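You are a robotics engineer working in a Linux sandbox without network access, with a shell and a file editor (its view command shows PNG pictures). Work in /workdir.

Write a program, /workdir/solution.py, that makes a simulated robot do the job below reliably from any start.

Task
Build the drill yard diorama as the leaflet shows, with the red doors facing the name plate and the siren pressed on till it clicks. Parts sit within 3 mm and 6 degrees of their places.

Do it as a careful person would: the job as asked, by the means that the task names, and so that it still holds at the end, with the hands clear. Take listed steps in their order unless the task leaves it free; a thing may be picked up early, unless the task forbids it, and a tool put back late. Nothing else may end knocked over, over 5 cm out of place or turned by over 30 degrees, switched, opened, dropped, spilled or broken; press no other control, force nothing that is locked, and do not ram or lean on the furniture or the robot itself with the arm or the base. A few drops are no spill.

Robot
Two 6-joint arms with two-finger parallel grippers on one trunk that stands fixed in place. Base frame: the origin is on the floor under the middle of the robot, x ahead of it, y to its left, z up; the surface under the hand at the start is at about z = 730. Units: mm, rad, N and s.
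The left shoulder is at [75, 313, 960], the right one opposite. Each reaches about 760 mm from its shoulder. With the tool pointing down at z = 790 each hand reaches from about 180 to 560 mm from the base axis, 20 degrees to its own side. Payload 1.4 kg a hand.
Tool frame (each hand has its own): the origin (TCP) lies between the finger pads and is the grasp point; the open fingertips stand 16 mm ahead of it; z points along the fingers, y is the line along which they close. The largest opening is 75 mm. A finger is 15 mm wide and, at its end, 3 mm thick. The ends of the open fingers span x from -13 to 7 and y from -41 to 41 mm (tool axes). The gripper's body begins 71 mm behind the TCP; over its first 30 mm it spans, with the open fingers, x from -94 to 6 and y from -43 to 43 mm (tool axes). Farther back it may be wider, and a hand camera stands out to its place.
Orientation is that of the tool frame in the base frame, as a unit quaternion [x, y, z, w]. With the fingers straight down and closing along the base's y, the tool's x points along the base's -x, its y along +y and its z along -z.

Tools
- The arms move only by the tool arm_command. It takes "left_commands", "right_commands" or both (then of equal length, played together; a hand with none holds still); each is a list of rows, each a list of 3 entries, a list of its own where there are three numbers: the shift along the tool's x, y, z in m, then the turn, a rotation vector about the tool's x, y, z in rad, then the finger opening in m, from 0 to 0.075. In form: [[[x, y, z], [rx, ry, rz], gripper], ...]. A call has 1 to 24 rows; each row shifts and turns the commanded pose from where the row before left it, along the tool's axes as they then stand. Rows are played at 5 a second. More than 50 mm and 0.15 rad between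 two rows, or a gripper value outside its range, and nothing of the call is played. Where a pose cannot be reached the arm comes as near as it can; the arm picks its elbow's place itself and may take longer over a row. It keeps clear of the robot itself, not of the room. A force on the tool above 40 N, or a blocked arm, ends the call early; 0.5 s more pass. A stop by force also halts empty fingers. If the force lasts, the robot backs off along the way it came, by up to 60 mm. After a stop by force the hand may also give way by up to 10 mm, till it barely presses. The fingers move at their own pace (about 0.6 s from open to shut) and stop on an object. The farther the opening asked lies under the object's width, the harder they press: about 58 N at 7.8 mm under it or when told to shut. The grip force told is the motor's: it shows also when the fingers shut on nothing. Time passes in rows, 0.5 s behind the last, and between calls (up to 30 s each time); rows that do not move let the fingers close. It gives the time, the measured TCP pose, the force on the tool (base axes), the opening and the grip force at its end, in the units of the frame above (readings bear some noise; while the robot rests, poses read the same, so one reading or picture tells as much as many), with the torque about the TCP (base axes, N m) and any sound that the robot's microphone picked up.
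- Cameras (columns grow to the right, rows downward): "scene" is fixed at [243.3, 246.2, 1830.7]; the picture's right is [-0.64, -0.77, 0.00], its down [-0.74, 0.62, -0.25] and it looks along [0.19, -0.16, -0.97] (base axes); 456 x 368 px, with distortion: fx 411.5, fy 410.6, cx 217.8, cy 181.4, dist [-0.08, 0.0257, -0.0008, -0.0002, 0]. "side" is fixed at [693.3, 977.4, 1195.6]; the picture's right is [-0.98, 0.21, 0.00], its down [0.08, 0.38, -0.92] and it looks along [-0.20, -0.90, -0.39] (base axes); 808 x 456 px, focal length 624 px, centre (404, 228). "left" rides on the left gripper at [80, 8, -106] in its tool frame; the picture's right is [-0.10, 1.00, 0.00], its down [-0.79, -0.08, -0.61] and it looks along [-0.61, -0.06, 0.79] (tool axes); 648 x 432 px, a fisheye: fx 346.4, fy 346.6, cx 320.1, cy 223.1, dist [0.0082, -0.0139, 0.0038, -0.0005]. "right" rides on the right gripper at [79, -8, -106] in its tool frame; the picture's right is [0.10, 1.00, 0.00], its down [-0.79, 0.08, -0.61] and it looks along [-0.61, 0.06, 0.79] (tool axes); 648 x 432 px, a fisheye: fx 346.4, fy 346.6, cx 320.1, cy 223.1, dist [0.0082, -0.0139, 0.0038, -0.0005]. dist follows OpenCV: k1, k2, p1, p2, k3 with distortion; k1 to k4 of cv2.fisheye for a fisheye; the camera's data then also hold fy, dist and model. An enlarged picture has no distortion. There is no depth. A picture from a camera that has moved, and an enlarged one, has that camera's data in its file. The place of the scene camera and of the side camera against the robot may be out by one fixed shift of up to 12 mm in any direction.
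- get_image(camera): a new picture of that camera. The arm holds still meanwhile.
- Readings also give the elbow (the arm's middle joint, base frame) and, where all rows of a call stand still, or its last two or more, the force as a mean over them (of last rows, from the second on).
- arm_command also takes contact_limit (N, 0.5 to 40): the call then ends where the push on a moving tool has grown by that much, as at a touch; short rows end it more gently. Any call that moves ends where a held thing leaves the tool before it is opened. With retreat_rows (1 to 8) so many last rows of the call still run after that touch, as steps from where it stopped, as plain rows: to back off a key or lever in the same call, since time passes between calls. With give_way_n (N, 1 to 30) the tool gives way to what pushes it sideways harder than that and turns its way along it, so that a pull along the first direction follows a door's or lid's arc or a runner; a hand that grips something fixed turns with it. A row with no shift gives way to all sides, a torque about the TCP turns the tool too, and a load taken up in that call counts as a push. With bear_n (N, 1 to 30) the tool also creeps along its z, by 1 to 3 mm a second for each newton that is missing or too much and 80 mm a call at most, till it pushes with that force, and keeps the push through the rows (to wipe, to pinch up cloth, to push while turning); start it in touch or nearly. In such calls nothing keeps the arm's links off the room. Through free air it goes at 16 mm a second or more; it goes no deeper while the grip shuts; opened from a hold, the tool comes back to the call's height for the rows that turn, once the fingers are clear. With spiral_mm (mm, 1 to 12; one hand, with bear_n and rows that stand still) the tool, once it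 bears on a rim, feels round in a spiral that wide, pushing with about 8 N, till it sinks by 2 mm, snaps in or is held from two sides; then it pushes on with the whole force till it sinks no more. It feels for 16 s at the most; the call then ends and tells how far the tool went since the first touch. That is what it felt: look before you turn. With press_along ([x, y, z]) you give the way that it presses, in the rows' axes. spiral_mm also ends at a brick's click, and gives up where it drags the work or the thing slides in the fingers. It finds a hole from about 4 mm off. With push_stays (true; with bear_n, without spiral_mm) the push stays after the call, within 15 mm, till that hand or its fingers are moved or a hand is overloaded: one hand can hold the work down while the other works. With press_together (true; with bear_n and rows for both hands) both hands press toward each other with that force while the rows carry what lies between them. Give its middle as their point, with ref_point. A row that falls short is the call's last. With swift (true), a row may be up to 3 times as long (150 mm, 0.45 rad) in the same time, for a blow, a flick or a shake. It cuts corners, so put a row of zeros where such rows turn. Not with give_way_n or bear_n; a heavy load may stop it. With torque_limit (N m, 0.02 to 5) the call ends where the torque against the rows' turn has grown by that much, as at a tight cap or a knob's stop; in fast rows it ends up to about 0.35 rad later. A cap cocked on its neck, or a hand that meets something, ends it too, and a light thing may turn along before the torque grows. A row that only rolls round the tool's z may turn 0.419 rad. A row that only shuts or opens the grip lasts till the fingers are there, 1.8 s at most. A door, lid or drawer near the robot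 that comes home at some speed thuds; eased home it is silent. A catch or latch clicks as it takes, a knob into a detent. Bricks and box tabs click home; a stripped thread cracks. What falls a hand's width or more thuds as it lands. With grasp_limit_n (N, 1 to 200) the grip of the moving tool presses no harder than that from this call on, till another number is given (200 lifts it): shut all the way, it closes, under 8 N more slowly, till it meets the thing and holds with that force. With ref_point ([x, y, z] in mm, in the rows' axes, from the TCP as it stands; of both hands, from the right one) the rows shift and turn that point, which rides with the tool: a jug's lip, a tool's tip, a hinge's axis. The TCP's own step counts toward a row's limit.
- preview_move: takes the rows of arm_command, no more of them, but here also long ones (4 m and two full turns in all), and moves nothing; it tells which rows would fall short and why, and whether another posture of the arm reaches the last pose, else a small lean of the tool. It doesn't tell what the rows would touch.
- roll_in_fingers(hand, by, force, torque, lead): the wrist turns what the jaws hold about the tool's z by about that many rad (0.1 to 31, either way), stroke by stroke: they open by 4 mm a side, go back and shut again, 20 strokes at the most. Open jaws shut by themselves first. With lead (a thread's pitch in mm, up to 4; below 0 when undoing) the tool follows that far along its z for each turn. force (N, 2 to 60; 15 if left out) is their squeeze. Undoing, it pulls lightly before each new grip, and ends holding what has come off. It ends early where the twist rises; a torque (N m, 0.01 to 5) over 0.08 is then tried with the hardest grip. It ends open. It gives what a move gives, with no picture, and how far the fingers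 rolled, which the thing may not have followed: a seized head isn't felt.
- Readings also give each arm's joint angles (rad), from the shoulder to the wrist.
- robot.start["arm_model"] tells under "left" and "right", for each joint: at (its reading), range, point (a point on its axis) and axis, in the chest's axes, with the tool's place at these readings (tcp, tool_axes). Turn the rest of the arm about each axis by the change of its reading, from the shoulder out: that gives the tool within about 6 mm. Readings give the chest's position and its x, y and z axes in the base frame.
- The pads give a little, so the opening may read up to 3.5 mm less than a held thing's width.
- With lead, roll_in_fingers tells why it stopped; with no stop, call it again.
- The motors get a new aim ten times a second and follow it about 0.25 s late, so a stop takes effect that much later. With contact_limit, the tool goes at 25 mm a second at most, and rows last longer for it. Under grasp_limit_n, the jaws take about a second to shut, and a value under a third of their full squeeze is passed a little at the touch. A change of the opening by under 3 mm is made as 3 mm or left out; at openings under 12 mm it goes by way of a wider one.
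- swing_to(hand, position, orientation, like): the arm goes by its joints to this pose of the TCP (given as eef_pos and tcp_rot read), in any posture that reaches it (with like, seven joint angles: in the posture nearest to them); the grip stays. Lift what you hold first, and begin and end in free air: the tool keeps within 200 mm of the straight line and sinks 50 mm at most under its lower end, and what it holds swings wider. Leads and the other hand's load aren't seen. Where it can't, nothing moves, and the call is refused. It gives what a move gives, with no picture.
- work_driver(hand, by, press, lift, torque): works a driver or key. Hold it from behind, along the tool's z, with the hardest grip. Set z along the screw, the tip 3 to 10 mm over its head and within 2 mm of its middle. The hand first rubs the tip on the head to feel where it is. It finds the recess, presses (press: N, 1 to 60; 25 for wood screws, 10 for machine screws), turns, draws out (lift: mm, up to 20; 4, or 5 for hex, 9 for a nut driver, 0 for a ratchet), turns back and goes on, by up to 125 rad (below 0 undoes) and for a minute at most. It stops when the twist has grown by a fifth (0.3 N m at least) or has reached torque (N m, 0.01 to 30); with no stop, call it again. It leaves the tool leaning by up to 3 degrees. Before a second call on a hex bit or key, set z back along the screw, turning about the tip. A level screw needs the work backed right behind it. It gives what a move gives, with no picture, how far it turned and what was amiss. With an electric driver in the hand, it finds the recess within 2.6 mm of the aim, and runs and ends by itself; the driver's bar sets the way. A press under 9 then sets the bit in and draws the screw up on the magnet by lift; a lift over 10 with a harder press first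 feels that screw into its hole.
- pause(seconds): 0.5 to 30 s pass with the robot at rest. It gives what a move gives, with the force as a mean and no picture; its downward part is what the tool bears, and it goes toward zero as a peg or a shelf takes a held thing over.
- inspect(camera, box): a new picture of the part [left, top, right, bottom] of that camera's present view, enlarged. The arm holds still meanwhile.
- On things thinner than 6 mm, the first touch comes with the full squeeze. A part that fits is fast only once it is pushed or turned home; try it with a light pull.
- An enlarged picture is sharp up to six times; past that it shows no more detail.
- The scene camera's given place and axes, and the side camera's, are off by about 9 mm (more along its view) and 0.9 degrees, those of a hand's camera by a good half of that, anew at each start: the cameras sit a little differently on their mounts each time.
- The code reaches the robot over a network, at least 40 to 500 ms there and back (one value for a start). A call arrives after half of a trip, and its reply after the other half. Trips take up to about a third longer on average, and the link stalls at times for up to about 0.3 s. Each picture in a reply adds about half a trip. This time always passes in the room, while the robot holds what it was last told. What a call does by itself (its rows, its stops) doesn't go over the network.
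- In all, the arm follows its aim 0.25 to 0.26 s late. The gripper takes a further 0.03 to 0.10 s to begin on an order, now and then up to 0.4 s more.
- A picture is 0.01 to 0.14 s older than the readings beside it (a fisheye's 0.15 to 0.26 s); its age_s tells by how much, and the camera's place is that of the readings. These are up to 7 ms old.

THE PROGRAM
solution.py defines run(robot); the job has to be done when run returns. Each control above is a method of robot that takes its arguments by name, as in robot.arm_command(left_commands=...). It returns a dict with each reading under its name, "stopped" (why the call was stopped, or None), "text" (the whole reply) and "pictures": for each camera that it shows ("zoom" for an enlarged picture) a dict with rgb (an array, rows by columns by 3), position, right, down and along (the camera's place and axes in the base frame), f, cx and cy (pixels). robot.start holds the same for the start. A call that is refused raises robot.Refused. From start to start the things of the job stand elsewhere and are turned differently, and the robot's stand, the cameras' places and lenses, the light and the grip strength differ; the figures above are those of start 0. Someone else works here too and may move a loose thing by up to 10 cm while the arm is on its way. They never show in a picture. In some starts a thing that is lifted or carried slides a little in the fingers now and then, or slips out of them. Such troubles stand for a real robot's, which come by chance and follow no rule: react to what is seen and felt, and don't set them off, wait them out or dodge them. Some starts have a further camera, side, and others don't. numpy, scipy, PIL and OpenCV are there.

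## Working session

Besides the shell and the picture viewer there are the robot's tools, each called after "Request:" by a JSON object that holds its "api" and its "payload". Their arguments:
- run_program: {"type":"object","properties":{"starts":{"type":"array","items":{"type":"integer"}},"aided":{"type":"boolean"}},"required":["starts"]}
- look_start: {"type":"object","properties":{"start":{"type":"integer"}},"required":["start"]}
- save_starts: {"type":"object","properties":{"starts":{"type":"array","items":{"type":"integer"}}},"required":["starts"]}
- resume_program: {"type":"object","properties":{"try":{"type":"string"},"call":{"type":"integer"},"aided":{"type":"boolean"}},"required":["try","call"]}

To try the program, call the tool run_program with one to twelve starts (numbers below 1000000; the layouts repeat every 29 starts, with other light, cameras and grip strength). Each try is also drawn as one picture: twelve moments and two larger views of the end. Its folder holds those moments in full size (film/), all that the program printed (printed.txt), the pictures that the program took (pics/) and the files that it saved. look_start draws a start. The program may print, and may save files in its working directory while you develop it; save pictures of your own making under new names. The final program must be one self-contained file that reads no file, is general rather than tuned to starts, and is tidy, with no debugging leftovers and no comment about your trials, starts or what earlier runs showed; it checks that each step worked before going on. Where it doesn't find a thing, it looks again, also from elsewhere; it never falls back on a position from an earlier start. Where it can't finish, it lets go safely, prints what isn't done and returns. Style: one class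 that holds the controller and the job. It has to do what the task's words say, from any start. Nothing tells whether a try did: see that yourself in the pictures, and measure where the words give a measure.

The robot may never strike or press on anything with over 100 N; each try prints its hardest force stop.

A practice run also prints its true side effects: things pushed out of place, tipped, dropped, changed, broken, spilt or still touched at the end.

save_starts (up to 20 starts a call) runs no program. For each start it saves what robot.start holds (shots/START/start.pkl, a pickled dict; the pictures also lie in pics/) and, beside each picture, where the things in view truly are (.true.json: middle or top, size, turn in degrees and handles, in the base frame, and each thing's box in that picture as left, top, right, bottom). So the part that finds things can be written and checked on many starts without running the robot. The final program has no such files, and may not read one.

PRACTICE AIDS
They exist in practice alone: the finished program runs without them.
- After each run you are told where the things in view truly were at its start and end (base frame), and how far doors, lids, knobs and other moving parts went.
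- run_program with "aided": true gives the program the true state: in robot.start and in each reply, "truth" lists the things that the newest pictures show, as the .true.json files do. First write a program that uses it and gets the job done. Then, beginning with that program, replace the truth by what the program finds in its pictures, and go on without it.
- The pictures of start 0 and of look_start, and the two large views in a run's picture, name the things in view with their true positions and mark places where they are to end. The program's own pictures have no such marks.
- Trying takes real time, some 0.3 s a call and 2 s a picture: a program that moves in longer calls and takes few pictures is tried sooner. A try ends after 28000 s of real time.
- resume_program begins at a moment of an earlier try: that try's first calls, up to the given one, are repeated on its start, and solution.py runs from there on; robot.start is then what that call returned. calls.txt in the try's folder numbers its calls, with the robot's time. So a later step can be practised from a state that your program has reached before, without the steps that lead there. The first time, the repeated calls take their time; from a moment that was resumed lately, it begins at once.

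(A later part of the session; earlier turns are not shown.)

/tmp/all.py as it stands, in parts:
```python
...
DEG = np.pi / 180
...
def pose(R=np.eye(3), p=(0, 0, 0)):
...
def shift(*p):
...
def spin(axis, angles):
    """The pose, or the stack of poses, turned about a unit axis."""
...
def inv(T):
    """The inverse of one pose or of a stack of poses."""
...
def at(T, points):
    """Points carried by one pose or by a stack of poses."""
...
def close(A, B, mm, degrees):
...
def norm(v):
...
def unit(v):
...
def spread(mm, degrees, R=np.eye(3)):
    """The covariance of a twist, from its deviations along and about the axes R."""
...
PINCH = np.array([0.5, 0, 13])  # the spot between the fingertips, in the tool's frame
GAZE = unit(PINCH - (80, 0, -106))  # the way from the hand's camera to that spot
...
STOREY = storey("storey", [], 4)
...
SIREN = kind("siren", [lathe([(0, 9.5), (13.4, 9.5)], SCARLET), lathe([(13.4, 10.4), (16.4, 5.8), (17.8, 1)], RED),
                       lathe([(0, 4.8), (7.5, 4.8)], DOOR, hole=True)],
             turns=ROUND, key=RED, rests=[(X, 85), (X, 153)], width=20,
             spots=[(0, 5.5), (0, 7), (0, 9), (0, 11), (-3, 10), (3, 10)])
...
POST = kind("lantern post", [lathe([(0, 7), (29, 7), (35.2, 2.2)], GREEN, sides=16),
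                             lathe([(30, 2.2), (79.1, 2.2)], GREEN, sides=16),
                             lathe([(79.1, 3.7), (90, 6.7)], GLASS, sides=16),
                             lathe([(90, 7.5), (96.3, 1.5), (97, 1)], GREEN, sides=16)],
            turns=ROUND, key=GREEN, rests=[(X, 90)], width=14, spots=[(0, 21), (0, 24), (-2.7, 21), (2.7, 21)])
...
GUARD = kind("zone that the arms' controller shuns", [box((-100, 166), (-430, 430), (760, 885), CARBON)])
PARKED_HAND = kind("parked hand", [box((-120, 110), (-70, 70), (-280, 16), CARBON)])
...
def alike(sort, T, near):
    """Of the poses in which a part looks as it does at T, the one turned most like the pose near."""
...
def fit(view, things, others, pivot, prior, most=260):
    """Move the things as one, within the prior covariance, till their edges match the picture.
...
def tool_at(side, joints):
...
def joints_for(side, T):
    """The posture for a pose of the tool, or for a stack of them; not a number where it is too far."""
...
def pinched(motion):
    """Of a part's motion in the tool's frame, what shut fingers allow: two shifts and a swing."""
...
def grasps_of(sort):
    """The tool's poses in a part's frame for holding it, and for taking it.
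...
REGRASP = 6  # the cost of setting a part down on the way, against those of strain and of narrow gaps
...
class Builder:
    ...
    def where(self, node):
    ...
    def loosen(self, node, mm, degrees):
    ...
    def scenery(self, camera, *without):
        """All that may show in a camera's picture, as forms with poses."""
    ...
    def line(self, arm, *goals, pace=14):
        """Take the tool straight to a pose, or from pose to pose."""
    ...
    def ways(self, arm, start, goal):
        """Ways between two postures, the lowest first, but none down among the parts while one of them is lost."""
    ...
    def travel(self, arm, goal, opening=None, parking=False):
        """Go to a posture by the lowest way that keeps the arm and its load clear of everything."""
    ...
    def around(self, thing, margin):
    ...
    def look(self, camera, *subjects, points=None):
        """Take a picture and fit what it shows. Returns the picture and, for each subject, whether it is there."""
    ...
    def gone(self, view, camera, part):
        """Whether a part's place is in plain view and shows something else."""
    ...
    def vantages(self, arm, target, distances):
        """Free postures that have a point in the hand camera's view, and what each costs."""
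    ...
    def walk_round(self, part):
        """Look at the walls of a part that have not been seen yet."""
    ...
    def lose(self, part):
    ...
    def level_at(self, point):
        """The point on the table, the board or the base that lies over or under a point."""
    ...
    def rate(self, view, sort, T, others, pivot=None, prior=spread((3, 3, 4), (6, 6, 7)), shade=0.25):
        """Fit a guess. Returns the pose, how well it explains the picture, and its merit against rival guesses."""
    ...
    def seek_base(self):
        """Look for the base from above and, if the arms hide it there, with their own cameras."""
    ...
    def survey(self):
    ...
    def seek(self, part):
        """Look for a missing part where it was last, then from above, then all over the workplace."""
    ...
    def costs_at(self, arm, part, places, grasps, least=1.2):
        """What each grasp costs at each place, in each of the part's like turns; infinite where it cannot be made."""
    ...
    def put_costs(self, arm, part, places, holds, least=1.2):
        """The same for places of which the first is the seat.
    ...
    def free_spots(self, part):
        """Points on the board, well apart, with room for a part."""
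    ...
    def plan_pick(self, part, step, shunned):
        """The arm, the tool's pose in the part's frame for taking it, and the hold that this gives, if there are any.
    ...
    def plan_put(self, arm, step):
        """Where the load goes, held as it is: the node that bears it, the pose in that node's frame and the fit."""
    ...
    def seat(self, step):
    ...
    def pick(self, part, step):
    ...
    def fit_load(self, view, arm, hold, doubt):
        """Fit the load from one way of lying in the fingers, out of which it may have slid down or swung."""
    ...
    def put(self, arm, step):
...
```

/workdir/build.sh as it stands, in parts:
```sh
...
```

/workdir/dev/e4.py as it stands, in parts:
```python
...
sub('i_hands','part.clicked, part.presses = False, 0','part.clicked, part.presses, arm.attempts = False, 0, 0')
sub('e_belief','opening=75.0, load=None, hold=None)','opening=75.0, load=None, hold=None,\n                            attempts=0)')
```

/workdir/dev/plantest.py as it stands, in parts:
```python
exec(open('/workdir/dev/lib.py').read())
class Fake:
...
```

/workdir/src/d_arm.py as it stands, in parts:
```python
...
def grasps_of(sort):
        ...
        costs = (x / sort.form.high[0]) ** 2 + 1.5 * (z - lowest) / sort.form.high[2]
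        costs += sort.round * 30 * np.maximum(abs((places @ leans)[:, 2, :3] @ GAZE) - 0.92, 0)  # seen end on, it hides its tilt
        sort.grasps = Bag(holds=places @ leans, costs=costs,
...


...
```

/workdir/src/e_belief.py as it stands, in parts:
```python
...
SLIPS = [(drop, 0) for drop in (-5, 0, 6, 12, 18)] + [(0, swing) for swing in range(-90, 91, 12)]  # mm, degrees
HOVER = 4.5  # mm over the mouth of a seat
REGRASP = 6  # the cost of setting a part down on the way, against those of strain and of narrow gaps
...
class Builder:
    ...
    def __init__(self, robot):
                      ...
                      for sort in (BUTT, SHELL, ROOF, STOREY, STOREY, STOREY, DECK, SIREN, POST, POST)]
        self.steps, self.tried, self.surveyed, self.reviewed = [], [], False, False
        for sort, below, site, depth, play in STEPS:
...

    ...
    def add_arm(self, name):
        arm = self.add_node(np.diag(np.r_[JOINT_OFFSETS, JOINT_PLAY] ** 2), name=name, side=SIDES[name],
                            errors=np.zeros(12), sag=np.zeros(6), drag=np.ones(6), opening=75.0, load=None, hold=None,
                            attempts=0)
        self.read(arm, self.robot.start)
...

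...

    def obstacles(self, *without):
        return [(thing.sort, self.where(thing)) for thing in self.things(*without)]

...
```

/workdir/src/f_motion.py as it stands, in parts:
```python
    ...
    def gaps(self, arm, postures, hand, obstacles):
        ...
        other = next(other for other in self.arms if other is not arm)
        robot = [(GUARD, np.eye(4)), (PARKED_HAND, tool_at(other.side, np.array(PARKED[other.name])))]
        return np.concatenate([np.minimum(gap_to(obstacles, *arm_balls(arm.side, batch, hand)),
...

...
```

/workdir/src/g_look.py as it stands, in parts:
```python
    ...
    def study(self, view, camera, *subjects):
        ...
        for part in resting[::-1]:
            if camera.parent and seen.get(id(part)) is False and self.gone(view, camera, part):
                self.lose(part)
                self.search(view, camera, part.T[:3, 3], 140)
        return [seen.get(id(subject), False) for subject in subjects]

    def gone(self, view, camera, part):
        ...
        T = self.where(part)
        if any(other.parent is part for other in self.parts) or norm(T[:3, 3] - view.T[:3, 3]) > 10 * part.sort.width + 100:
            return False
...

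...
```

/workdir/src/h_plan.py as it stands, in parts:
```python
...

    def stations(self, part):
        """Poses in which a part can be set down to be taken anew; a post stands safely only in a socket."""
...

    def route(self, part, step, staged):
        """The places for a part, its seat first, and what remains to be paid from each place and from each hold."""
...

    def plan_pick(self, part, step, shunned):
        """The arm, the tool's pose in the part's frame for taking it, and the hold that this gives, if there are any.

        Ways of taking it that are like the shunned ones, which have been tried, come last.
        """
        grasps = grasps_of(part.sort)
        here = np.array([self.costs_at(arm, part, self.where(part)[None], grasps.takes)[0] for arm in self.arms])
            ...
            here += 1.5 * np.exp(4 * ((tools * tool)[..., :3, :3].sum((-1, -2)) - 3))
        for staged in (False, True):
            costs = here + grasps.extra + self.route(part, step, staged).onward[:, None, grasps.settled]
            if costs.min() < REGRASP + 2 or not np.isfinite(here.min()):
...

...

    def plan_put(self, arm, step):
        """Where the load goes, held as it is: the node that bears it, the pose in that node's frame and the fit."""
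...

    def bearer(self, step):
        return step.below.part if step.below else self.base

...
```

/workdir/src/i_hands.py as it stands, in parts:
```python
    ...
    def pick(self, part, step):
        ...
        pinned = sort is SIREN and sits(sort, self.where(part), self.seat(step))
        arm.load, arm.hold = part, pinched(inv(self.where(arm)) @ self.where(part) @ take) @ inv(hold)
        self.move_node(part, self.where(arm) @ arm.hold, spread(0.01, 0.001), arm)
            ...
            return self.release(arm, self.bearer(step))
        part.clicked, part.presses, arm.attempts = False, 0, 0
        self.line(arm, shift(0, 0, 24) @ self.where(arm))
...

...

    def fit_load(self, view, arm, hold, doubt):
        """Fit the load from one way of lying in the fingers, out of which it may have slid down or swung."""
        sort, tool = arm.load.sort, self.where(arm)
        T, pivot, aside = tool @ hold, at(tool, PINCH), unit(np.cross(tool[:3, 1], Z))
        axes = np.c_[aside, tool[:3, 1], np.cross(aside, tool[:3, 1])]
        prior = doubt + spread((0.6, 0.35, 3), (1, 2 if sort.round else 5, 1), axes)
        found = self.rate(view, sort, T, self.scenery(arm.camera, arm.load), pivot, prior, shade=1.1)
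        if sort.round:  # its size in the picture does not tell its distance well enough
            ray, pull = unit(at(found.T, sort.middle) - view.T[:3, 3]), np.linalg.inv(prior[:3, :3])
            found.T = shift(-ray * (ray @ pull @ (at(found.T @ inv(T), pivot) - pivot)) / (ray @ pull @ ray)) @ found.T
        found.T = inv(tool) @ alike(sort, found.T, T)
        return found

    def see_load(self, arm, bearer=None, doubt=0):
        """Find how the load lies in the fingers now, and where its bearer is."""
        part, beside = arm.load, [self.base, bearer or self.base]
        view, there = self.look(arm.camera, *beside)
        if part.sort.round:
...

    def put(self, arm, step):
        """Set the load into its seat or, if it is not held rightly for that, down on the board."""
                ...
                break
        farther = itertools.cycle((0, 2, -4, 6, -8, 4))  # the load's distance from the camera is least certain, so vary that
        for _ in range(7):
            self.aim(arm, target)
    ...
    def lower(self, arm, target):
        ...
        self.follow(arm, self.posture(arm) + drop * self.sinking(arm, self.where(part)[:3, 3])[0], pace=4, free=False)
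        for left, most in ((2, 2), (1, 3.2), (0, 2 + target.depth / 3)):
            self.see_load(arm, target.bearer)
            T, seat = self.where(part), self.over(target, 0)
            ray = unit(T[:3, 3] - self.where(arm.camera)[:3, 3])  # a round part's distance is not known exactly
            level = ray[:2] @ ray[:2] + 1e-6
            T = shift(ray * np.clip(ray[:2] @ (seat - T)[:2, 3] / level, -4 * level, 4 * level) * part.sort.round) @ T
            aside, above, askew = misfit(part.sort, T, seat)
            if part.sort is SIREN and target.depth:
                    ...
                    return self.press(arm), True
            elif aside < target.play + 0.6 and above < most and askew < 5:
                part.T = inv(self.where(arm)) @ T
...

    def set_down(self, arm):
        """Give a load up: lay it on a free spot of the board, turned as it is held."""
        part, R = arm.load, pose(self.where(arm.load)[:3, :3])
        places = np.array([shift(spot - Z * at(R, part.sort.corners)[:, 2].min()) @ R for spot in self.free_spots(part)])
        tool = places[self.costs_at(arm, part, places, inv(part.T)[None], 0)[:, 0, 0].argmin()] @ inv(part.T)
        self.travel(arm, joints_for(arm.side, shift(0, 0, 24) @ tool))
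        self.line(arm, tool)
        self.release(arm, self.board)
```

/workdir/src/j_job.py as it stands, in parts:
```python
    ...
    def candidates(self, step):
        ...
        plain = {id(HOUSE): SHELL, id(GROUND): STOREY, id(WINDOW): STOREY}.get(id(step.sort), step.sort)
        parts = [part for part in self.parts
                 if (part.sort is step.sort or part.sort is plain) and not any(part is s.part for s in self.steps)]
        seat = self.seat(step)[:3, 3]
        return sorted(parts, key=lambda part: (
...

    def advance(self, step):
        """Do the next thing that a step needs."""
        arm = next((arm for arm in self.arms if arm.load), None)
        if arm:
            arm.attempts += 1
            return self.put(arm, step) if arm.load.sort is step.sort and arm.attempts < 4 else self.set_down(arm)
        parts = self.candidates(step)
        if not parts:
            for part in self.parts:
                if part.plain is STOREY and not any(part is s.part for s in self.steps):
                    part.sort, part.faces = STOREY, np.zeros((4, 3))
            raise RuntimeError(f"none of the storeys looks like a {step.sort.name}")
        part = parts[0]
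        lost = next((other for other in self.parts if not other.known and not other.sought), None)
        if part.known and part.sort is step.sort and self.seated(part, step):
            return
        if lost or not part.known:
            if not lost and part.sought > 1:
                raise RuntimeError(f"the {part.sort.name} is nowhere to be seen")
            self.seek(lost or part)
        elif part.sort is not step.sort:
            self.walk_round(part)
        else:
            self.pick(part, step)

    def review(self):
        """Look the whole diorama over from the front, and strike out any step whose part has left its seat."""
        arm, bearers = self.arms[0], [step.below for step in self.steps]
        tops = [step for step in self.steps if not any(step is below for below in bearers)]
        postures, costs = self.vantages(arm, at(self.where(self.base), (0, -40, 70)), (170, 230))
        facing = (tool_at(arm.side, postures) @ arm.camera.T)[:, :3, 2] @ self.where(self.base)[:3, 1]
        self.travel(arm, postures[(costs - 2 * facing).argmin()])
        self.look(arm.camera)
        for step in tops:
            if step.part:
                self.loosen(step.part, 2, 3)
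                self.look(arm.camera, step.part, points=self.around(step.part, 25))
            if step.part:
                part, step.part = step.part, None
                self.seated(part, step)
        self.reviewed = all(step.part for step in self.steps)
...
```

```bash
cd /workdir; cat dev/trace.py; cat dev/ov.sh; for r in 020_start21 020_start4 020_start28; do echo == $r; dev/ov.sh $r | cut -c1-2500; done
```

```text
"""Development tracer: exec'd in the solution's namespace."""
import time as _t, traceback as _tb, pickle as _pk
_NAMES={'tower ground storey':'ground storey','tower window storey':'window storey','tower roof deck':'roof deck','model pump house':'pump house','pump house roof':'roof','model water butt':'water butt','model lantern post':'lantern post','model siren':'siren','diorama base':'base'}
def traced(robot,out='trace.txt'):
    np.set_printoptions(precision=1,suppress=True,linewidth=200)
    F=open(out,'w'); D=[0]
    def say(*a): print('%3d %5.0f'%(robot.n,robot.time),' '*D[0],*a,file=F,flush=True)
    def nm(a):
        if isinstance(a,Bag): return a.name if hasattr(a,'name') else a.sort.name if getattr(a,'sort',None) else ''
        return ''
    class Traced(Builder):
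        pass
    def wrap(name,after=None):
        f=getattr(Builder,name)
        def g(s,*a,**k):
            say(name,*[nm(x) for x in a]); D[0]+=1
            try: r=f(s,*a,**k)
            except Exception as e:
                if D[0]==1: say('!!',repr(e),*([_tb.format_exc()] if type(e) is not RuntimeError else []))
                raise
            finally: D[0]-=1
            if after: after(s,r,*a)
            return r
        setattr(Traced,name,g)
    for n in 'seek_base set_down survey seek shove walk_round pick put aim lower press release withdraw review overview lose reconsider'.split(): wrap(n)
    def tilt(T): return np.arccos(np.clip(-T[2,2],-1,1))/DEG
    wrap('plan_shove',lambda s,r,part,step: say('  ->',r[0].name,r[2].contact,r[2].way,r[2].length,'tilt %.0f'%tilt(r[1][1]),'to',at(r[2].place,part.sort.middle)))
    wrap('plan_pick',lambda s,r,part,step,_: r and say('  ->',r[0].name,'at',s.where(part)[:3,3],'pinch',at(r[1],PINCH),'tilt %.0f'%tilt(s.where(part)@r[1]),'askew'*(not np.allclose(r[1],r[2]))))
    wrap('plan_put',lambda s,r,arm,step: say('  ->',r.bearer.sort.name,s.over(r,0)[:3,3],'tilt %.0f'%tilt(s.over(r,0)@inv(arm.load.T))))
    mis0=globals().get('_mis0') or misfit; globals()['_mis0']=mis0
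    def mis1(sort,T,seat):
        r=mis0(sort,T,seat)
        if r[0]<30: say('  misfit',twist_between(seat,T)[:3],'%.1fd'%r[2])
        return r
    globals()['misfit']=mis1
    fits=[]; fit0=globals().get('_fit0') or fit; globals()['_fit0']=fit0
    def fit1(*a,**k):
        r=fit0(*a,**k); fits.append(r); return r
    globals()['fit']=fit1
    line=[]
    def take_in(s,view,camera,node,*a):
        g=Builder.take_in(s,view,camera,node,*a); r=fits[-1]; del fits[:]
        if r.edges>=12 and (node.parent is camera.parent or not g or norm(r.twist[:3])>1.5 or node is s.base or any(node is x for x in s._subj)):
            line.append('%s%s %.2f/%.0f %.1fmm %.1fd'%('' if g else 'NO ',nm(node)[:6],r.match,r.edges,norm(r.twist[:3]),norm(r.twist[3:])/DEG))
        return g
    Traced.take_in=take_in; Traced._subj=()
    def study(s,view,camera,*subj):
        s._subj=subj; s._view=view; del line[:]; r=Builder.study(s,view,camera,*subj); say('see',camera.name,'; '.join(line))
        _pk.dump((robot.n,view.T,view.f,view.c,[(t.sort.name,s.where(t)) for t in s.things()],camera.parent and (s.where(camera.parent),camera.parent.width)),S); S.flush()
        return r
    Traced.study=study; S=open(out+'.pk','wb')
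    def nudge(s,arm,now,goal,*a):
        r=Builder.nudge(s,arm,now,goal,*a); t=twist_between(now,goal)
        say('  miss',t[:3],t[3:]/DEG,'%.1f'%r[1],'step',(r[0]*1000).round().astype(int)); return r
    Traced.nudge=nudge
    def grip(s,arm,o,**k): Builder.grip(s,arm,o,**k); say('grip',o,'->',arm.width)
    Traced.grip=grip
    def send(s,arm,c,**k):
        Builder.send(s,arm,c,**k); snd=[l for l in robot.last['text'].split('\n') if 'heard' in l or 'reach' in l or 'short' in l]
        if snd or norm(arm.force)>5: say('  F',arm.force,s.where(arm)[:3,3],*snd)
    Traced.send=send
    def see_load(s,arm,*a):
        p=arm.load
        try: Builder.see_load(s,arm,*a)
        finally:
            if arm.load:
                say('  load %.2f'%p.score,at(p.T,p.sort.middle),'axis',(p.T[:3,2]*100).round().astype(int),'anchor',at(arm.hold,p.sort.middle))
                c=arm.camera; v=s._view; _pk.dump((robot.n,s.where(c),v.f,v.c,[(t.sort.name,s.where(t)) for t in s.things()],(s.where(arm),arm.width)),S); S.flush()
    Traced.see_load=see_load
    def attempt(s,*a):
        r=Builder.attempt(s,*a); s._bad=getattr(s,'_bad',0)+(not r)
        if s._bad>getattr(s,'_most',99): raise robot.Cap('setbacks')
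        return r
    Traced.attempt=attempt
    def search(s,*a):
        was=[p.known for p in s.parts]; Builder.search(s,*a)
        new=[(p.sort.name,at(s.where(p),p.sort.middle).round().astype(int).tolist(),round(float(s.where(p)[2,2]),2)) for p,w in zip(s.parts,was) if p.known and not w]
        if new: say('found',*new)
    Traced.search=search
    def seated(s,part,step):
        r=Builder.seated(s,part,step)
        if r: say('SEATED',part.sort.name)
        return r
    kinds={id(v):k for k,v in globals().items() if isinstance(v,Bag)}
    class P(_pk.Pickler):
        def persistent_id(self,o): return kinds.get(id(o))
    def advance(s,step):
        if sum(bool(x.part) for x in s.steps)>=getattr(s,'_upto',99): raise robot.Cap('upto')
        st={k:v for k,v in s.__dict__.items() if k!='robot' and k[0]!='_' and not callable(v)}; P(open('state_%03d.pk'%robot.n,'wb')).dump(st)
        return Builder.advance(s,step)
    Traced.advance=advance
    Traced.seated=seated
    return Traced,say
def restore(b,path):
    class U(_pk.Unpickler):
        def persistent_load(self,k): return globals()[k]
    b.__dict__.update(U(open(path,'rb')).load())
#!/bin/bash
# ov.sh RUN : one-line overview of a trace
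grep -E "^ *[0-9]+ +[0-9]+ +(pick|put|seek|walk|review|SEATED|shove|lose|found|lower|press|!!)" /workdir/runs/$1/trace.txt | awk '{s=$3; if(s=="!!"){s="!!"; for(i=5;i<=10;i++) s=s" "$i} else if(s=="lower"){printf "L "; next} else if(s=="put"){printf "put%s ",$1; next} else if (s=="SEATED"){printf "OK@%s | ",$2; next} else s=s" "$4; printf "%s:%s ", $1,s}'; echo
== 020_start21
0:seek_base  12:found ('pump 25:seek water 37:found ('water 37:pick water put46 L OK@104 | 63:pick pump put72 L 82:pick pump put90 L OK@184 | 105:pick roof put115 L OK@223 | 127:pick ground put134 L OK@257 | 147:pick window 159:lose roof 165:seek roof 169:lose pump 169:found ('roof', 169:seek pump 201:seek pump 
== 020_start4
0:seek_base  12:found ('water 25:pick water put37 L OK@88 | 57:pick pump put65 L 75:pick pump put84 L OK@168 | 104:pick roof put113 L OK@202 | 127:pick ground put135 L OK@236 | 153:pick window put163 L OK@272 | 177:pick window put185 L OK@305 | 199:pick roof put206 L L OK@346 | 226:pick siren put241 L L 270:pick siren put281 L 305:pick siren put316 L 331:press left OK@561 | 345:pick lantern put355 L OK@610 | 375:pick lantern put387 L OK@675 | 422:review  OK@688 | OK@688 | OK@688 | OK@688 | OK@688 | 
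== 020_start28
0:seek_base  12:found ('water 25:pick water put34 L L OK@77 | 63:pick pump put74 L L L OK@141 | 112:pick roof put121 L OK@172 | 135:pick ground put143 L OK@200 | 157:pick window put166 L OK@229 | 178:pick window put188 L OK@258 | 202:pick roof put210 L OK@288 | 226:pick siren put236 L 254:press left OK@334 | 268:pick lantern put278 L 301:pick lantern put313 L OK@415 | 335:pick lantern put345 L OK@454 | 365:review  OK@466 | OK@466 | OK@466 | OK@466 | OK@466 | 
```

```bash
cd /workdir; awk '$1>=147 && $1<=170' runs/020_start21/trace.txt | cut -c1-220; echo; awk '$1>=226 && $1<=345' runs/020_start4/trace.txt | grep -v " see " | cut -c1-170
```

```text
147   257    see left base 0.59/254 1.4mm 0.2d; ground 0.59/225 1.1mm 0.4d
147   257    misfit [0.3 0.1 2.1] 1.0d
147   257  SEATED ground storey
147   257  pick window storey window storey
147   257   plan_pick window storey window storey 
147   257     -> right at [643.3 -16.3 728.3] pinch [ 0.  0. 38.] tilt 57 askew
151   268   see right base 0.51/216 4.0mm 0.3d; window 0.48/229 1.2mm 1.0d
153   272   see right base 0.44/149 3.0mm 0.4d; board 0.27/142 1.5mm 0.6d; window 0.48/233 0.5mm 1.7d
153   272     miss [-1.5  3.4 -4.2] [-1.6  0.7  1. ] 3.7 step [ 13   0   0  10 -32  12]
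154   274     miss [-0.9  1.1 -2.1] [-0.2  1.2  1.1] 1.7 step [ 0  5  0 -5  9  0]
155   275     miss [-3.3  0.8 -0.6] [-0.4  1.8  1. ] 3.0 step [ 0  0  0 12 11  0]
156   277     miss [-1.1  0.2 -5.4] [-0.6  1.   0.6] 2.4 step [ 0 10  0 -5  3  0]
157   279   grip 0 -> 61.7
159   280   lose roof
159   280   see right base 0.52/156 7.8mm 1.5d; NO board 0.03/236 0.8mm 0.2d; NO roof 0.02/178 0.0mm 0.0d; ground 0.33/126 4.7mm 0.9d; window 0.46/228 2.9mm 0.3d
159   280     load 0.39 [12.   3.8 20.2] axis [-87 -14 -47] anchor [12.   0.  20.5]
159   280  set_down right
161   288   release right board
163   290    grip 75 -> 75.0
165   292    see right base 0.57/169 1.7mm 0.2d; window 0.55/239 4.7mm 9.6d; NO roof d 0.21/189 0.2mm 0.0d
165   292  seek roof
169   305   lose pump house
169   305   found ('roof', [487, 25, 807], 1.0)
169   305   see left base 0.52/243 2.1mm 0.2d; NO pump h 0.00/254 0.0mm 0.0d; NO window 0.50/34 0.4mm 0.1d
169   305  seek pump house

226   346    misfit [ 0.8 -0.2 -2.5] 0.7d
226   346  SEATED roof deck
226   346  pick siren siren
226   346   plan_pick siren siren 
226   346     -> left at [ 276.6 -111.5  727.8] pinch [-2.9 -0.8 10. ] tilt 16 
229   356   reconsider left siren
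230   356   plan_pick siren siren 
230   356     -> left at [ 288.1 -110.9  739. ] pinch [ 0.8  2.9 10. ] tilt 2 
233   376   reconsider left siren
236   381     miss [-3.8 -1.2 -3.1] [ 0.1 -0.6 -0.8] 4.0 step [-9  7  0 -4  0 -6]
237   383     miss [ 1.  -0.1 -0.5] [-0.2 -0.7 -0.2] 1.0 step [ 0  0  0 -3  4 -3]
238   386   grip 0 -> 18.4
241   387     load 0.18 [-0.6  0.5 18.5] axis [ 99   3 -12] anchor [-0.6 -0.  18.5]
241   387  put left siren
241   387   plan_put left siren
241   387     -> board [345.1 248.9 742.5] tilt 2
244   407     load 0.13 [-0.9  0.4 19.2] axis [ 99   4 -11] anchor [-0.6  0.5 18.5]
244   407   aim left 
247   410      load 0.13 [-0.9  0.4 19. ] axis [ 99   3 -12] anchor [-0.6  0.5 18.5]
247   410      miss [-2.4  1.3 -0.4] [-0.4  0.  -0. ] 1.2 step [ 6  0  0  8 -7 -6]
247   410   lower left 
248   413      F [-2.5 -0.5  7. ] [348.6 257.4 764.3]
250   413      load 0.12 [-0.9  0.2 19. ] axis [ 99   3 -10] anchor [-0.6  0.5 18.5]
250   413      misfit [ 4.5 -0.6  4.2] 0.1d
250   413      miss [-4.4  1.5 -5.5] [-0.1  0.  -0.1] 9.0 step [ 0 20  0  0  0  0]
251   416      F [-2.2 -0.1  4.8] [349.2 258.1 764.5]
253   416      load 0.12 [-0.1  0.7 17.8] axis [ 99   3 -10] anchor [-0.6  0.5 18.5]
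253   416      misfit [ 4.8 -0.5  4.1] 0.3d
253   416      miss [-4.8  0.3 -6.8] [-0.1 -0.   0.3] 10.4 step [ 0 24  0 -3 -5  9]
254   419      F [-1.   1.1  5.8] [349.  256.8 764.7]
256   419      load 0.12 [-1.   0.4 19.1] axis [ 99   4 -10] anchor [-0.6  0.5 18.5]
256   419      misfit [ 4.9 -0.7  4.2] 0.1d
256   419   aim left 
259   421      load 0.13 [-1.   0.5 19.1] axis [ 99   4 -10] anchor [-0.6  0.5 18.5]
259   421      miss [ 2.5 -0.9  1.1] [-0.5  0.  -0.3] 1.1 step [ 0 -4  0 -5 -2 -5]
259   421   lower left 
260   424      F [-1.5 -0.9  6. ] [345.8 259.8 764.4]
262   424      load 0.12 [-1.   0.4 19. ] axis [ 99   3 -10] anchor [-0.6  0.5 18.5]
262   424      misfit [ 1.1 -0.1  2.5] 0.7d
262   424      miss [-1.2 -0.4 -5.6] [-0.5  0.  -0.5] 7.2 step [  0  20   0 -12  -4  -7]
263   427      F [-2.1  0.3  6. ] [346.3 258.7 764.4]
265   427      load 0.13 [-1.1  0.4 19.1] axis [99  4 -9] anchor [-0.6  0.5 18.5]
265   427      misfit [ 1.2 -0.2  2.7] 0.1d
265   427   release left board
267   431    grip 40 -> 39.6
269   433    reconsider left siren
270   433  pick siren siren
270   433   plan_pick siren siren 
270   433     -> left at [343.7 247.3 741.9] pinch [ 0.8  2.9 10. ] tilt 40 
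273   452   reconsider left siren
276   456     miss [-0.3 -3.6 -0.3] [-0.6  0.2 -0. ] 3.0 step [-13   0   0   0   0   7]
277   458     miss [-0.5  0.3 -0.4] [-0.6 -0.2  0.2] 0.6 step [ 0  0  0  0  3 -3]
278   461   grip 0 -> 19.2
281   462     load 0.12 [-0.9  0.1 16.8] axis [-76  -1 -65] anchor [-1.6  0.  15.8]
281   462  put left siren
281   462   plan_put left siren
281   462     -> board [333.9 -72.5 733. ] tilt 49
285   483     load 0.13 [-1.2 -0.  16.5] axis [-71  -1 -70] anchor [-0.9  0.1 16.8]
285   483   aim left 
288   486      load 0.13 [-1.5  0.1 16.3] axis [-68  -1 -73] anchor [-0.9  0.1 16.8]
288   486      miss [-1.1  0.6 -1.4] [ 2.7  0.1 -0. ] 2.1 step [-15   0 -29  63  36  -6]
291   488      load 0.17 [-1.2  0.2 16.5] axis [-72  -1 -70] anchor [-0.9  0.1 16.8]
291   488      miss [-0.4  0.5 -1.1] [-2.8  0.3  0. ] 2.1 step [ 16   0  40 -73 -39   8]
294   491      load 0.14 [-1.5  0.1 16.4] axis [-69  -1 -73] anchor [-0.9  0.1 16.8]
294   491      miss [ 2.9  2.2 -0.8] [ 2.1  0.2 -0. ] 2.5 step [  0   0 -24  49  20 -13]
297   494      load 0.16 [-1.2  0.  16.5] axis [-72  -1 -70] anchor [-0.9  0.1 16.8]
297   494      miss [ 0.6 -0.7 -0.3] [-1.9  0.4  0. ] 1.5 step [  9   0  25 -52 -22   8]
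297   494   lower left 
300   497      load 0.16 [-1.1  0.1 16.6] axis [-72  -1 -69] anchor [-0.9  0.1 16.8]
300   497      misfit [-0.6  0.1 -0.2] 2.8d
300   497   release left board
302   501    grip 40 -> 40.4
304   503    reconsider left siren
305   503  pick siren siren
305   503   plan_pick siren siren 
305   503     -> left at [333.5 -72.6 732.8] pinch [ 0.  0. 11.] tilt 13 
308   512   reconsider left siren
311   516     miss [ 1.4  1.3 -1. ] [0.5 0.3 0.3] 1.7 step [ 0  0  0  0 10 -3]
312   518     miss [ 0.1  0.5 -1.5] [0.2 0.7 0.4] 1.0 step [0 3 0 0 0 7]
313   521   grip 0 -> 20.0
316   523     load 0.23 [ 1.7  0.  16. ] axis [-26  -1 -97] anchor [ 1.9  0.  16.5]
316   523  put left siren
316   523   plan_put left siren
316   523     -> roof deck [486.8 160.4 919.1] tilt 15
319   530     load 0.19 [ 1.7  0.  16. ] axis [-27  -1 -96] anchor [ 1.7  0.  16. ]
319   530   aim left 
322   533      load 0.19 [ 1.7  0.  16. ] axis [-26  -1 -96] anchor [ 1.7  0.  16. ]
322   533      miss [-0.   1.1  0.7] [ 0.2  0.2 -0. ] 2.3 step [0 0 0 0 7 8]
325   536      load 0.19 [ 1.7  0.1 16.1] axis [-26  -1 -96] anchor [ 1.7  0.  16. ]
325   536      miss [-0.2  0.5  0.6] [ 0.2  0.2 -0. ] 1.3 step [0 0 0 0 4 8]
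325   536   lower left 
328   540      load 0.19 [ 1.7  0.  16.1] axis [-26  -1 -96] anchor [ 1.7  0.  16. ]
328   540      misfit [-0.1 -0.   6.7] 0.4d
328   540      miss [-0.2  0.4 -8.8] [-0.2 -0.4  0. ] 11.0 step [  0   0  35 -30   0  -6]
331   543      load 0.18 [ 1.7  0.  16.1] axis [-27  -1 -96] anchor [ 1.7  0.  16. ]
331   543      misfit [0.3 0.2 2.5] 0.7d
331   543    press left
332   547     grip 0 -> 19.2
334   549       F [1.2 0.4 5.9] [486.3 162.7 944.6]
335   550       F [-1.8  0.6  7.6] [486.2 162.8 944. ]
336   552       F [ 0.7 -0.8 10.7] [485.8 162.9 943. ]
337   553       F [ 1.   0.6 14.3] [485.8 163.1 942.6]
338   554       F [-0.2 -0.7 18.1] [485.8 163.3 942.3]
339   555       F [-2.   0.  20.5] [485.7 163.5 941.9]
340   556       F [-0.5  0.  23.1] [485.1 163.5 940.2] heard: snap
340   556   release left roof deck
342   559    grip 40 -> 40.0
344   561    reconsider left siren
345   561    misfit [ 0.4 -0.3  1.2] 0.3d
345   561  SEATED siren
345   561  pick lantern post lantern post
345   561   plan_pick lantern post lantern post 
345   561     -> right at [ 478.5 -233.2  730.4] pinch [ 0.  0. 24.] tilt 45 
```

```bash
cd /workdir; cp -r src /tmp/src_020; cat dev/ed.py; cat > /tmp/e1.py <<'EOF'
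import sys; sys.path.insert(0,'/workdir/dev')
from ed import *
# 1, 4: round loads
cut('i_hands','    def fit_load(','    def see_load(','''    def fit_load(self, view, arm, hold, doubt):
        """Fit the load from one way of lying in the fingers, out of which it may have slid down or swung."""
        sort, tool = arm.load.sort, self.where(arm)
        T, pivot, aside = tool @ hold, at(tool, PINCH), unit(np.cross(tool[:3, 1], Z))
        axes, ray = np.c_[aside, tool[:3, 1], np.cross(aside, tool[:3, 1])], unit(at(T, sort.middle) - view.T[:3, 3])
        swing = np.clip(6.7 * (1 - (ray @ T[:3, 2]) ** 2), 0.4, 2) if sort.round else 5
        prior = doubt + spread((0.6, 0.35, 3), (1, swing, 1), axes)
        pull = np.linalg.inv(prior[:3, :3])
        prior[:3, :3] += sort.round * 36 * np.outer(ray, ray)
        found = self.rate(view, sort, T, self.scenery(arm.camera, arm.load), pivot, prior, shade=1.1)
        if sort.round:  # its size in the picture tells its distance only roughly
            farther, roughly = ray @ pull @ (at(found.T @ inv(T), pivot) - pivot) / (ray @ pull @ ray), 2.8 if sort is SIREN else 1
            found.T = shift(-ray * np.clip(farther, -roughly, roughly)) @ found.T
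        found.T = inv(tool) @ alike(sort, found.T, T)
        return found

''')
sub('d_arm',"30 * np.maximum(abs((places @ leans)[:, 2, :3] @ GAZE) - 0.92, 0)","24 * np.maximum(abs((places @ leans)[:, 2, :3] @ GAZE) - 0.88, 0)")
# 2: flat puts
sub('i_hands',"(0, 2 + target.depth / 3)):","(0, 2 + target.depth / 3 if target.depth else 12)):")
sub('i_hands',"""            ray = unit(T[:3, 3] - self.where(arm.camera)[:3, 3])  # a round part's distance is not known exactly
            level = ray[:2] @ ray[:2] + 1e-6
            T = shift(ray * np.clip(ray[:2] @ (seat - T)[:2, 3] / level, -4 * level, 4 * level) * part.sort.round) @ T
""","""            if part.sort.round and target.depth:  # its distance from the camera is not known exactly
                ray = unit(T[:3, 3] - self.where(arm.camera)[:3, 3])
                level = ray[:2] @ ray[:2] + 1e-6
                T = shift(ray * np.clip(ray[:2] @ (seat - T)[:2, 3] / level, -4 * level, 4 * level)) @ T
""")
sub('i_hands',"elif aside < target.play + 0.6 and above < most and askew < 5:","elif aside < target.play + 0.6 and above < most and askew < (5 if target.depth else 12):")
# 3: margins, shunned puts, set_down
sub('f_motion',"""        robot = [(GUARD, np.eye(4)), (PARKED_HAND""","""        hand = hand + np.outer(norm(hand[:, :3] - PINCH), (0, 0, 0, TILT_DOUBT))
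        robot = [(GUARD, np.eye(4)), (PARKED_HAND""")
sub('e_belief',"HOVER = 4.5","TILT_DOUBT = 0.035  # rad by which the hand may lean other than planned\nHOVER = 4.5")
sub('e_belief',"""hold=None,
                            attempts=0)""","""hold=None,
                            step=None)""")
cut('h_plan','    def stations(','    def route(','''    def rests_for(self, part, rests):
        """Poses on the board for a part that lies in one of the given ways."""
        sort = part.sort
        return [shift(spot) @ spin(Z, yaw * DEG) @ shift(-at(rest, sort.middle) * (1, 1, 0)) @ rest
                for spot in self.free_spots(part) for rest in rests
                for yaw in range(0, 360 // len(sort.turns) if rest[2, 2] > 0.99 else 360, 60 if sort.round else 30)]

    def stations(self, part):
        """Poses in which a part can be set down to be taken anew; a post stands safely only in a socket."""
        sort = part.sort
        if sort is POST:
            return [self.seat(step) for step in self.steps if step.sort is POST and not step.part]
        upright = self.where(part)[2, 2] > 0.9 and not part.parent.side
        return self.rests_for(part, [T for T in sort.rests if T[2, 2] > 0.9 or abs(T[2, 2]) < 0.1 and not upright])

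    def shunning(self, tools, shunned):
        """A cost for poses of the tool that are like those which have been tried."""
        return sum(1.5 * np.exp(4 * ((tools * tool)[..., :3, :3].sum((-1, -2)) - 3) - norm((tools - tool)[..., :3, 3]) / 100)
                   for tool in shunned)

''')
cut('h_plan','    def plan_pick(','        for staged in (False, True):\n            costs = here','''    def plan_pick(self, part, step, shunned):
        """The arm, the tool's pose in the part's frame for taking it, and the hold that this gives, if there are any."""
        grasps = grasps_of(part.sort)
        here = np.array([self.costs_at(arm, part, self.where(part)[None], grasps.takes)[0] for arm in self.arms])
        here += self.shunning(self.where(part) @ part.sort.turns[:, None] @ grasps.takes, shunned)
''')
cut('h_plan','    def plan_put(','    def bearer(','''    def plan_put(self, arm, shunned):
        """Where the load goes, held as it is, if anywhere: the node that bears it, the pose in its frame and the fit."""
        part, step = arm.load, arm.step
        for staged in (False, True):
            route = self.route(part, step, True) if staged else Bag(places=self.seat(step)[None], remaining=np.zeros(1))
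            costs = self.put_costs(arm, part, route.places, inv(part.T)[None], 0)[..., 0] + route.remaining[:, None]
            costs += self.shunning(route.places[:, None] @ part.sort.turns @ inv(part.T), shunned)
            costs[0] += 4 * len(shunned)
            if costs.min() < REGRASP + 2:
                break
        if not np.isfinite(costs.min()):
            return None
        place, way = np.unravel_index(costs.argmin(), costs.shape)
        flat = place and part.sort is not POST
        bearer, depth, play = (self.board, 0, 6) if flat else (self.bearer(step), step.depth, step.play)
        return Bag(bearer=bearer, site=inv(self.where(bearer)) @ route.places[place] @ part.sort.turns[way],
                   depth=depth, play=play)

''')
sub('i_hands',"part.clicked, part.presses, arm.attempts = False, 0, 0","part.clicked, part.presses, self.tried = False, 0, []")
sub('i_hands',"        arm.load, arm.hold = part, pinched(","        arm.load, arm.step, arm.hold = part, step, pinched(")
cut('i_hands','    def put(','        farther = ','''    def put(self, arm):
        """Set the load into its seat or, if it is not held rightly for that, down on the board."""
        part, below, shunned = arm.load, arm.step.below, list(self.tried)
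        for _ in range(3):
            target, planned = len(shunned) < 3 and (not below or below.part) and self.plan_put(arm, shunned), part.T
            if not target:
                return self.set_down(arm)
            self.tried = shunned + [self.over(target, 0) @ inv(part.T)]
            self.travel(arm, joints_for(arm.side, self.over(target, target.depth + 16) @ inv(part.T)))
            self.see_load(arm, target.bearer)
            if close(planned, part.T, 4, 6):
                break
''')
sub('i_hands',"""itertools.cycle((0, 2, -4, 6, -8, 4))  # the load's distance from the camera is least certain, so vary that
        for _ in range(7):""","""itertools.cycle((0, 2, -4, 2))  # the load's distance from the camera is least certain, so vary that
        for _ in range(5):""")
cut('i_hands','    def set_down(','@@END@@','''    def set_down(self, arm):
        """Give a load up: lay it on a free spot of the board, in one of its rests or else leaning as it is held."""
        part, held = arm.load, pose(self.where(arm.load)[:3, :3])
        for rests in (part.sort.rests[part.sort is POST:], [shift(0, 0, -at(held, part.sort.corners)[:, 2].min()) @ held]):
            places = np.array(self.rests_for(part, rests))
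            tools = places[:, None] @ part.sort.turns @ inv(part.T)
            costs = self.costs_at(arm, part, places, inv(part.T)[None], 0)[..., 0] + self.shunning(tools, self.tried)
            costs += 2 * (1 - places[:, None, 2, 2])
            if np.isfinite(costs.min()):
                tool = tools.reshape(-1, 4, 4)[costs.argmin()]
                self.tried.append(tool)
                self.travel(arm, joints_for(arm.side, shift(0, 0, 24) @ tool))
                self.see_load(arm)
                self.line(arm, shift(0, 0, 1 - at(tool @ part.T, part.sort.corners)[:, 2].min() + self.level_at(tool[:3, 3])[2]) @ tool)
                return self.release(arm, self.board)
        raise RuntimeError(f"there is no place for the {part.sort.name}")

''') if 0 else None
EOF
python3 /tmp/e1.py; grep -n "def cut" -A8 dev/ed.py
```

```text
def sub(p,a,b):
    p='/workdir/src/'+p+'.py'; s=open(p).read(); assert a in s,(p,a); open(p,'w').write(s.replace(a,b))
def cut(p,a,b,new):
    p='/workdir/src/'+p+'.py'; s=open(p).read(); i=s.index(a); j=s.index(b,i) if b else len(s); open(p,'w').write(s[:i]+new+s[j:])
3:def cut(p,a,b,new):
4-    p='/workdir/src/'+p+'.py'; s=open(p).read(); i=s.index(a); j=s.index(b,i) if b else len(s); open(p,'w').write(s[:i]+new+s[j:])
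```

```bash
cd /workdir; cat > /tmp/e2.py <<'EOF'
import sys; sys.path.insert(0,'/workdir/dev')
from ed import *
cut('i_hands','    def set_down(',None,'''    def set_down(self, arm):
        """Give a load up: lay it on a free spot of the board, in one of its rests or else leaning as it is held."""
        part, held = arm.load, pose(self.where(arm.load)[:3, :3])
        for rests in (part.sort.rests[part.sort is POST:], [shift(0, 0, -at(held, part.sort.corners)[:, 2].min()) @ held]):
            places = np.array(self.rests_for(part, rests))
            tools = places[:, None] @ part.sort.turns @ inv(part.T)
            costs = self.costs_at(arm, part, places, inv(part.T)[None], 0)[..., 0] - 2 * places[:, None, 2, 2]
            if np.isfinite(costs.min()):
                self.tried.append(tools.reshape(-1, 4, 4)[(costs + self.shunning(tools, self.tried)).argmin()])
                self.travel(arm, joints_for(arm.side, shift(0, 0, 24) @ self.tried[-1]))
                self.line(arm, self.tried[-1])
                return self.release(arm, self.board)
        raise RuntimeError(f"there is no place for the {part.sort.name}")

''')
# 5: seated parts are only written off by a look of their own
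sub('g_look',"""            if camera.parent and seen.get(id(part)) is False and self.gone(view, camera, part):
                self.lose(part)
                self.search(view, camera, part.T[:3, 3], 140)
""","""            if camera.parent and any(seen.values()) and seen.get(id(part)) is False and self.gone(view, camera, part):
                if self.built(part):
                    self.suspect = True
                else:
                    self.lose(part)
                    self.search(view, camera, part.T[:3, 3], 140)
""")
sub('g_look',"""        if any(other.parent is part for other in self.parts) or norm(T""","""        if self.covered(part) or norm(T""")
sub('e_belief',"self.steps, self.tried, self.surveyed, self.reviewed = [], [], False, False","self.steps, self.tried = [], []\n        self.surveyed = self.suspect = self.reviewed = False")
sub('e_belief',"    def obstacles(self, *without):","""    def built(self, part):
        return any(part is step.part for step in self.steps)

    def covered(self, part):
        return any(other.parent is part for other in self.parts)

    def obstacles(self, *without):""")
sub('j_job',"""        parts = [part for part in self.parts
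                 if (part.sort is step.sort or part.sort is plain) and not any(part is s.part for s in self.steps)]
""","""        parts = [part for part in self.parts if (part.sort is step.sort or part.sort is plain) and not self.built(part)]
""")
cut('j_job','    def advance(','    def attempt(','''    def advance(self, step):
        """Do the next thing that a step needs."""
        parts = self.candidates(step)
        if not parts:
            for part in self.parts:
                if part.plain is STOREY and not self.built(part):
                    part.sort, part.faces = STOREY, np.zeros((4, 3))
            raise RuntimeError(f"none of the storeys looks like a {step.sort.name}")
        part = parts[0]
        if not part.known:
            if part.sought > 1:
                raise RuntimeError(f"the {part.sort.name} is nowhere to be seen")
            self.seek(part)
        elif part.sort is not step.sort:
            self.walk_round(part)
        elif not self.seated(part, step):
            self.pick(part, step)

    def review(self):
        """Look the diorama over from the front, and strike out any step whose part has left its seat."""
        arm = self.arms[0]
        postures, costs = self.vantages(arm, at(self.where(self.base), (0, -40, 70)), (170, 230))
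        facing = (tool_at(arm.side, postures) @ arm.camera.T)[:, :3, 2] @ self.where(self.base)[:3, 1]
        self.travel(arm, postures[(costs - 2 * facing).argmin()])
        self.look(arm.camera)
        for step in self.steps[::-1]:
            part = step.part
            if part and not self.covered(part) and all(other.known for other in self.parts):
                self.loosen(part, 2, 3)
                view, there = self.look(arm.camera, part, points=self.around(part, 25))
                step.part = None
                if not there[0] and self.gone(view, arm.camera, part):
                    self.lose(part)
                else:
                    self.seated(part, step)
        self.suspect, self.reviewed = False, all(step.part for step in self.steps)

    def proceed(self):
        arm = next((arm for arm in self.arms if arm.load), None)
        lost = next((part for part in self.parts if not part.known and not part.sought), None)
        step = next((step for step in self.steps if not step.part), None)
        if not self.base.known:
            self.seek_base()
        elif not self.surveyed:
            self.survey()
        elif arm:
            self.put(arm)
        elif lost:
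            self.seek(lost)
        elif step and not self.suspect:
            self.advance(step)
        else:
            self.review()

''')
EOF
python3 /tmp/e2.py; sed -i "s/wrap('plan_put',lambda s,r,arm,step: say/wrap('plan_put',lambda s,r,arm,step: r and say/" dev/trace.py; ./build.sh dev/tail_dev.py; cat dev/plantest.py; grep -n "arm.step\|step=None\|\.step\b" src/*.py | head -20
```

```text
1971 solution.py
exec(open('/workdir/dev/lib.py').read())
class Fake:
    def __init__(s,k): s.start=tru.start(k)
def setup(k):
    b=Builder(Fake(k)); W=world(tru.truth(k)); z=spread(1,1)
    B=W[-1][1]; b.move_node(b.board,B,z); b.table.known=True
    b.move_node(b.base,[T for s,T in W if s is BASE][0],z,b.board)
    b.move_node(b.leaflet,B@LEAFLET_SITE,z,b.board)
    have=[(s,T) for s,T in W if s.width]
    if sum(s is POST for s,T in have)<2: have=[(s,T) for s,T in have if s is not POST]+[(POST,B@shift(*x,9)) for x in HOLDER_SITES]
    for p,st in zip(b.parts,b.steps):
        i=next((i for i,(s,T) in enumerate(have) if s is st.sort),None)
        if i is None: print('  no truth',st.sort.name); continue
        p.sort,T=have.pop(i); b.move_node(p,T,z,b.board)
    for a in b.arms: a.joints=np.array(PARKED[a.name],float)
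    return b
def chain(b,p,st):
    msg=''
    for n in range(7):
        try:
            if not p.known: raise RuntimeError('?')
            plan=b.plan_pick(p,st,[]); T=b.where(p)
            if not plan:
                t0=time.time(); arm,tools,push=b.plan_shove(p,st); tw=twist_between(T,push.place)
                msg+=' <%s %dmm tilt%d z%d: %d,%d,%dd %ds>'%(arm.name[0],push.length,np.arccos(-tools[1][2,2])/DEG,at(tools[1],(0,0,15))[2],*tw[:2],tw[5]/DEG,time.time()-t0); b.move_node(p,push.place,spread(1,1),b.board); continue
            arm,take,hold=plan
            c1=b.costs_at(arm,p,T[None],take[None])[0,0,0]
            p.parent=arm; p.T=inv(hold); arm.load=p
            t=b.plan_put(arm,st); U=b.over(t,0)
            c2=b.costs_at(arm,p,U[None],hold[None])[0,0,0]
            msg+=' %s%s%.0f,%.0f'%(arm.name[0].upper(),'*'*(not np.allclose(take,hold)),c1,c2)+('e%.1f'%joints_for(arm.side,U@hold)[2] if joints_for(arm.side,U@hold)[2]<.8 else '')+('(%d,%d)'%(np.arccos(-(T@take)[2,2])/DEG,np.arccos(-(U@hold)[2,2])/DEG) if abs(T[2,2])<.5 else '')
            arm.load=None; b.move_node(p,U,spread(1,1),t.bearer)
            if misfit(p.sort,U,b.seat(st))[0]<1: return msg
        except RuntimeError as e: msg+=' '+str(e)[:14]; break
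    b.move_node(p,b.seat(st),spread(1,1),b.bearer(st)); p.sort=st.sort
    for a in b.arms: a.load=None
    return msg+' FAIL'
if __name__=='__main__':
  drop=sys.argv[1]=='drop'
  for k in map(int,sys.argv[1+drop:]):
    b=setup(k); msg=''; t0=time.time(); rng=np.random.default_rng(k)
    for p,st in zip(b.parts,b.steps):
        msg+=' |'+st.sort.name.split()[-1][:4]
        if drop and p.known:
            a,c=b.where(p)[:3,3],b.seat(st)[:3,3]
            for _ in range(200):
                i=rng.integers(len(p.sort.rests)); r=p.sort.rests[i]; q=b.level_at(a+(c-a)*rng.random()+rng.normal(size=3)*40)
                T=shift(q)@spin(Z,rng.random()*6.3)@shift(-at(r,p.sort.middle)*(1,1,0))@r
                if gap_to(b.obstacles(p),at(T,p.sort.corners)[None]+Z*1.5)[0]>0.5: break
            b.move_node(p,T,spread(1,1),b.board); msg+='[%d %d,%d,%d]'%(i,*q)
        m=chain(b,p,st)
        msg=msg+m if not drop or 'FAIL' in m or '<' in m else msg[:msg.rindex('[')]+'%d:%d'%(i,m.count(',')) if p.known else msg
        st.part=p
    print(k,msg,'%.0fs'%(time.time()-t0),flush=True)
src/e_belief.py:50:                            step=None)
src/h_plan.py:131:        part, step = arm.load, arm.step
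src/i_hands.py:41:        arm.load, arm.step, arm.hold = part, step, pinched(inv(self.where(arm)) @ self.where(part) @ take) @ inv(hold)
src/i_hands.py:109:        part, below, shunned = arm.load, arm.step.below, list(self.tried)
```

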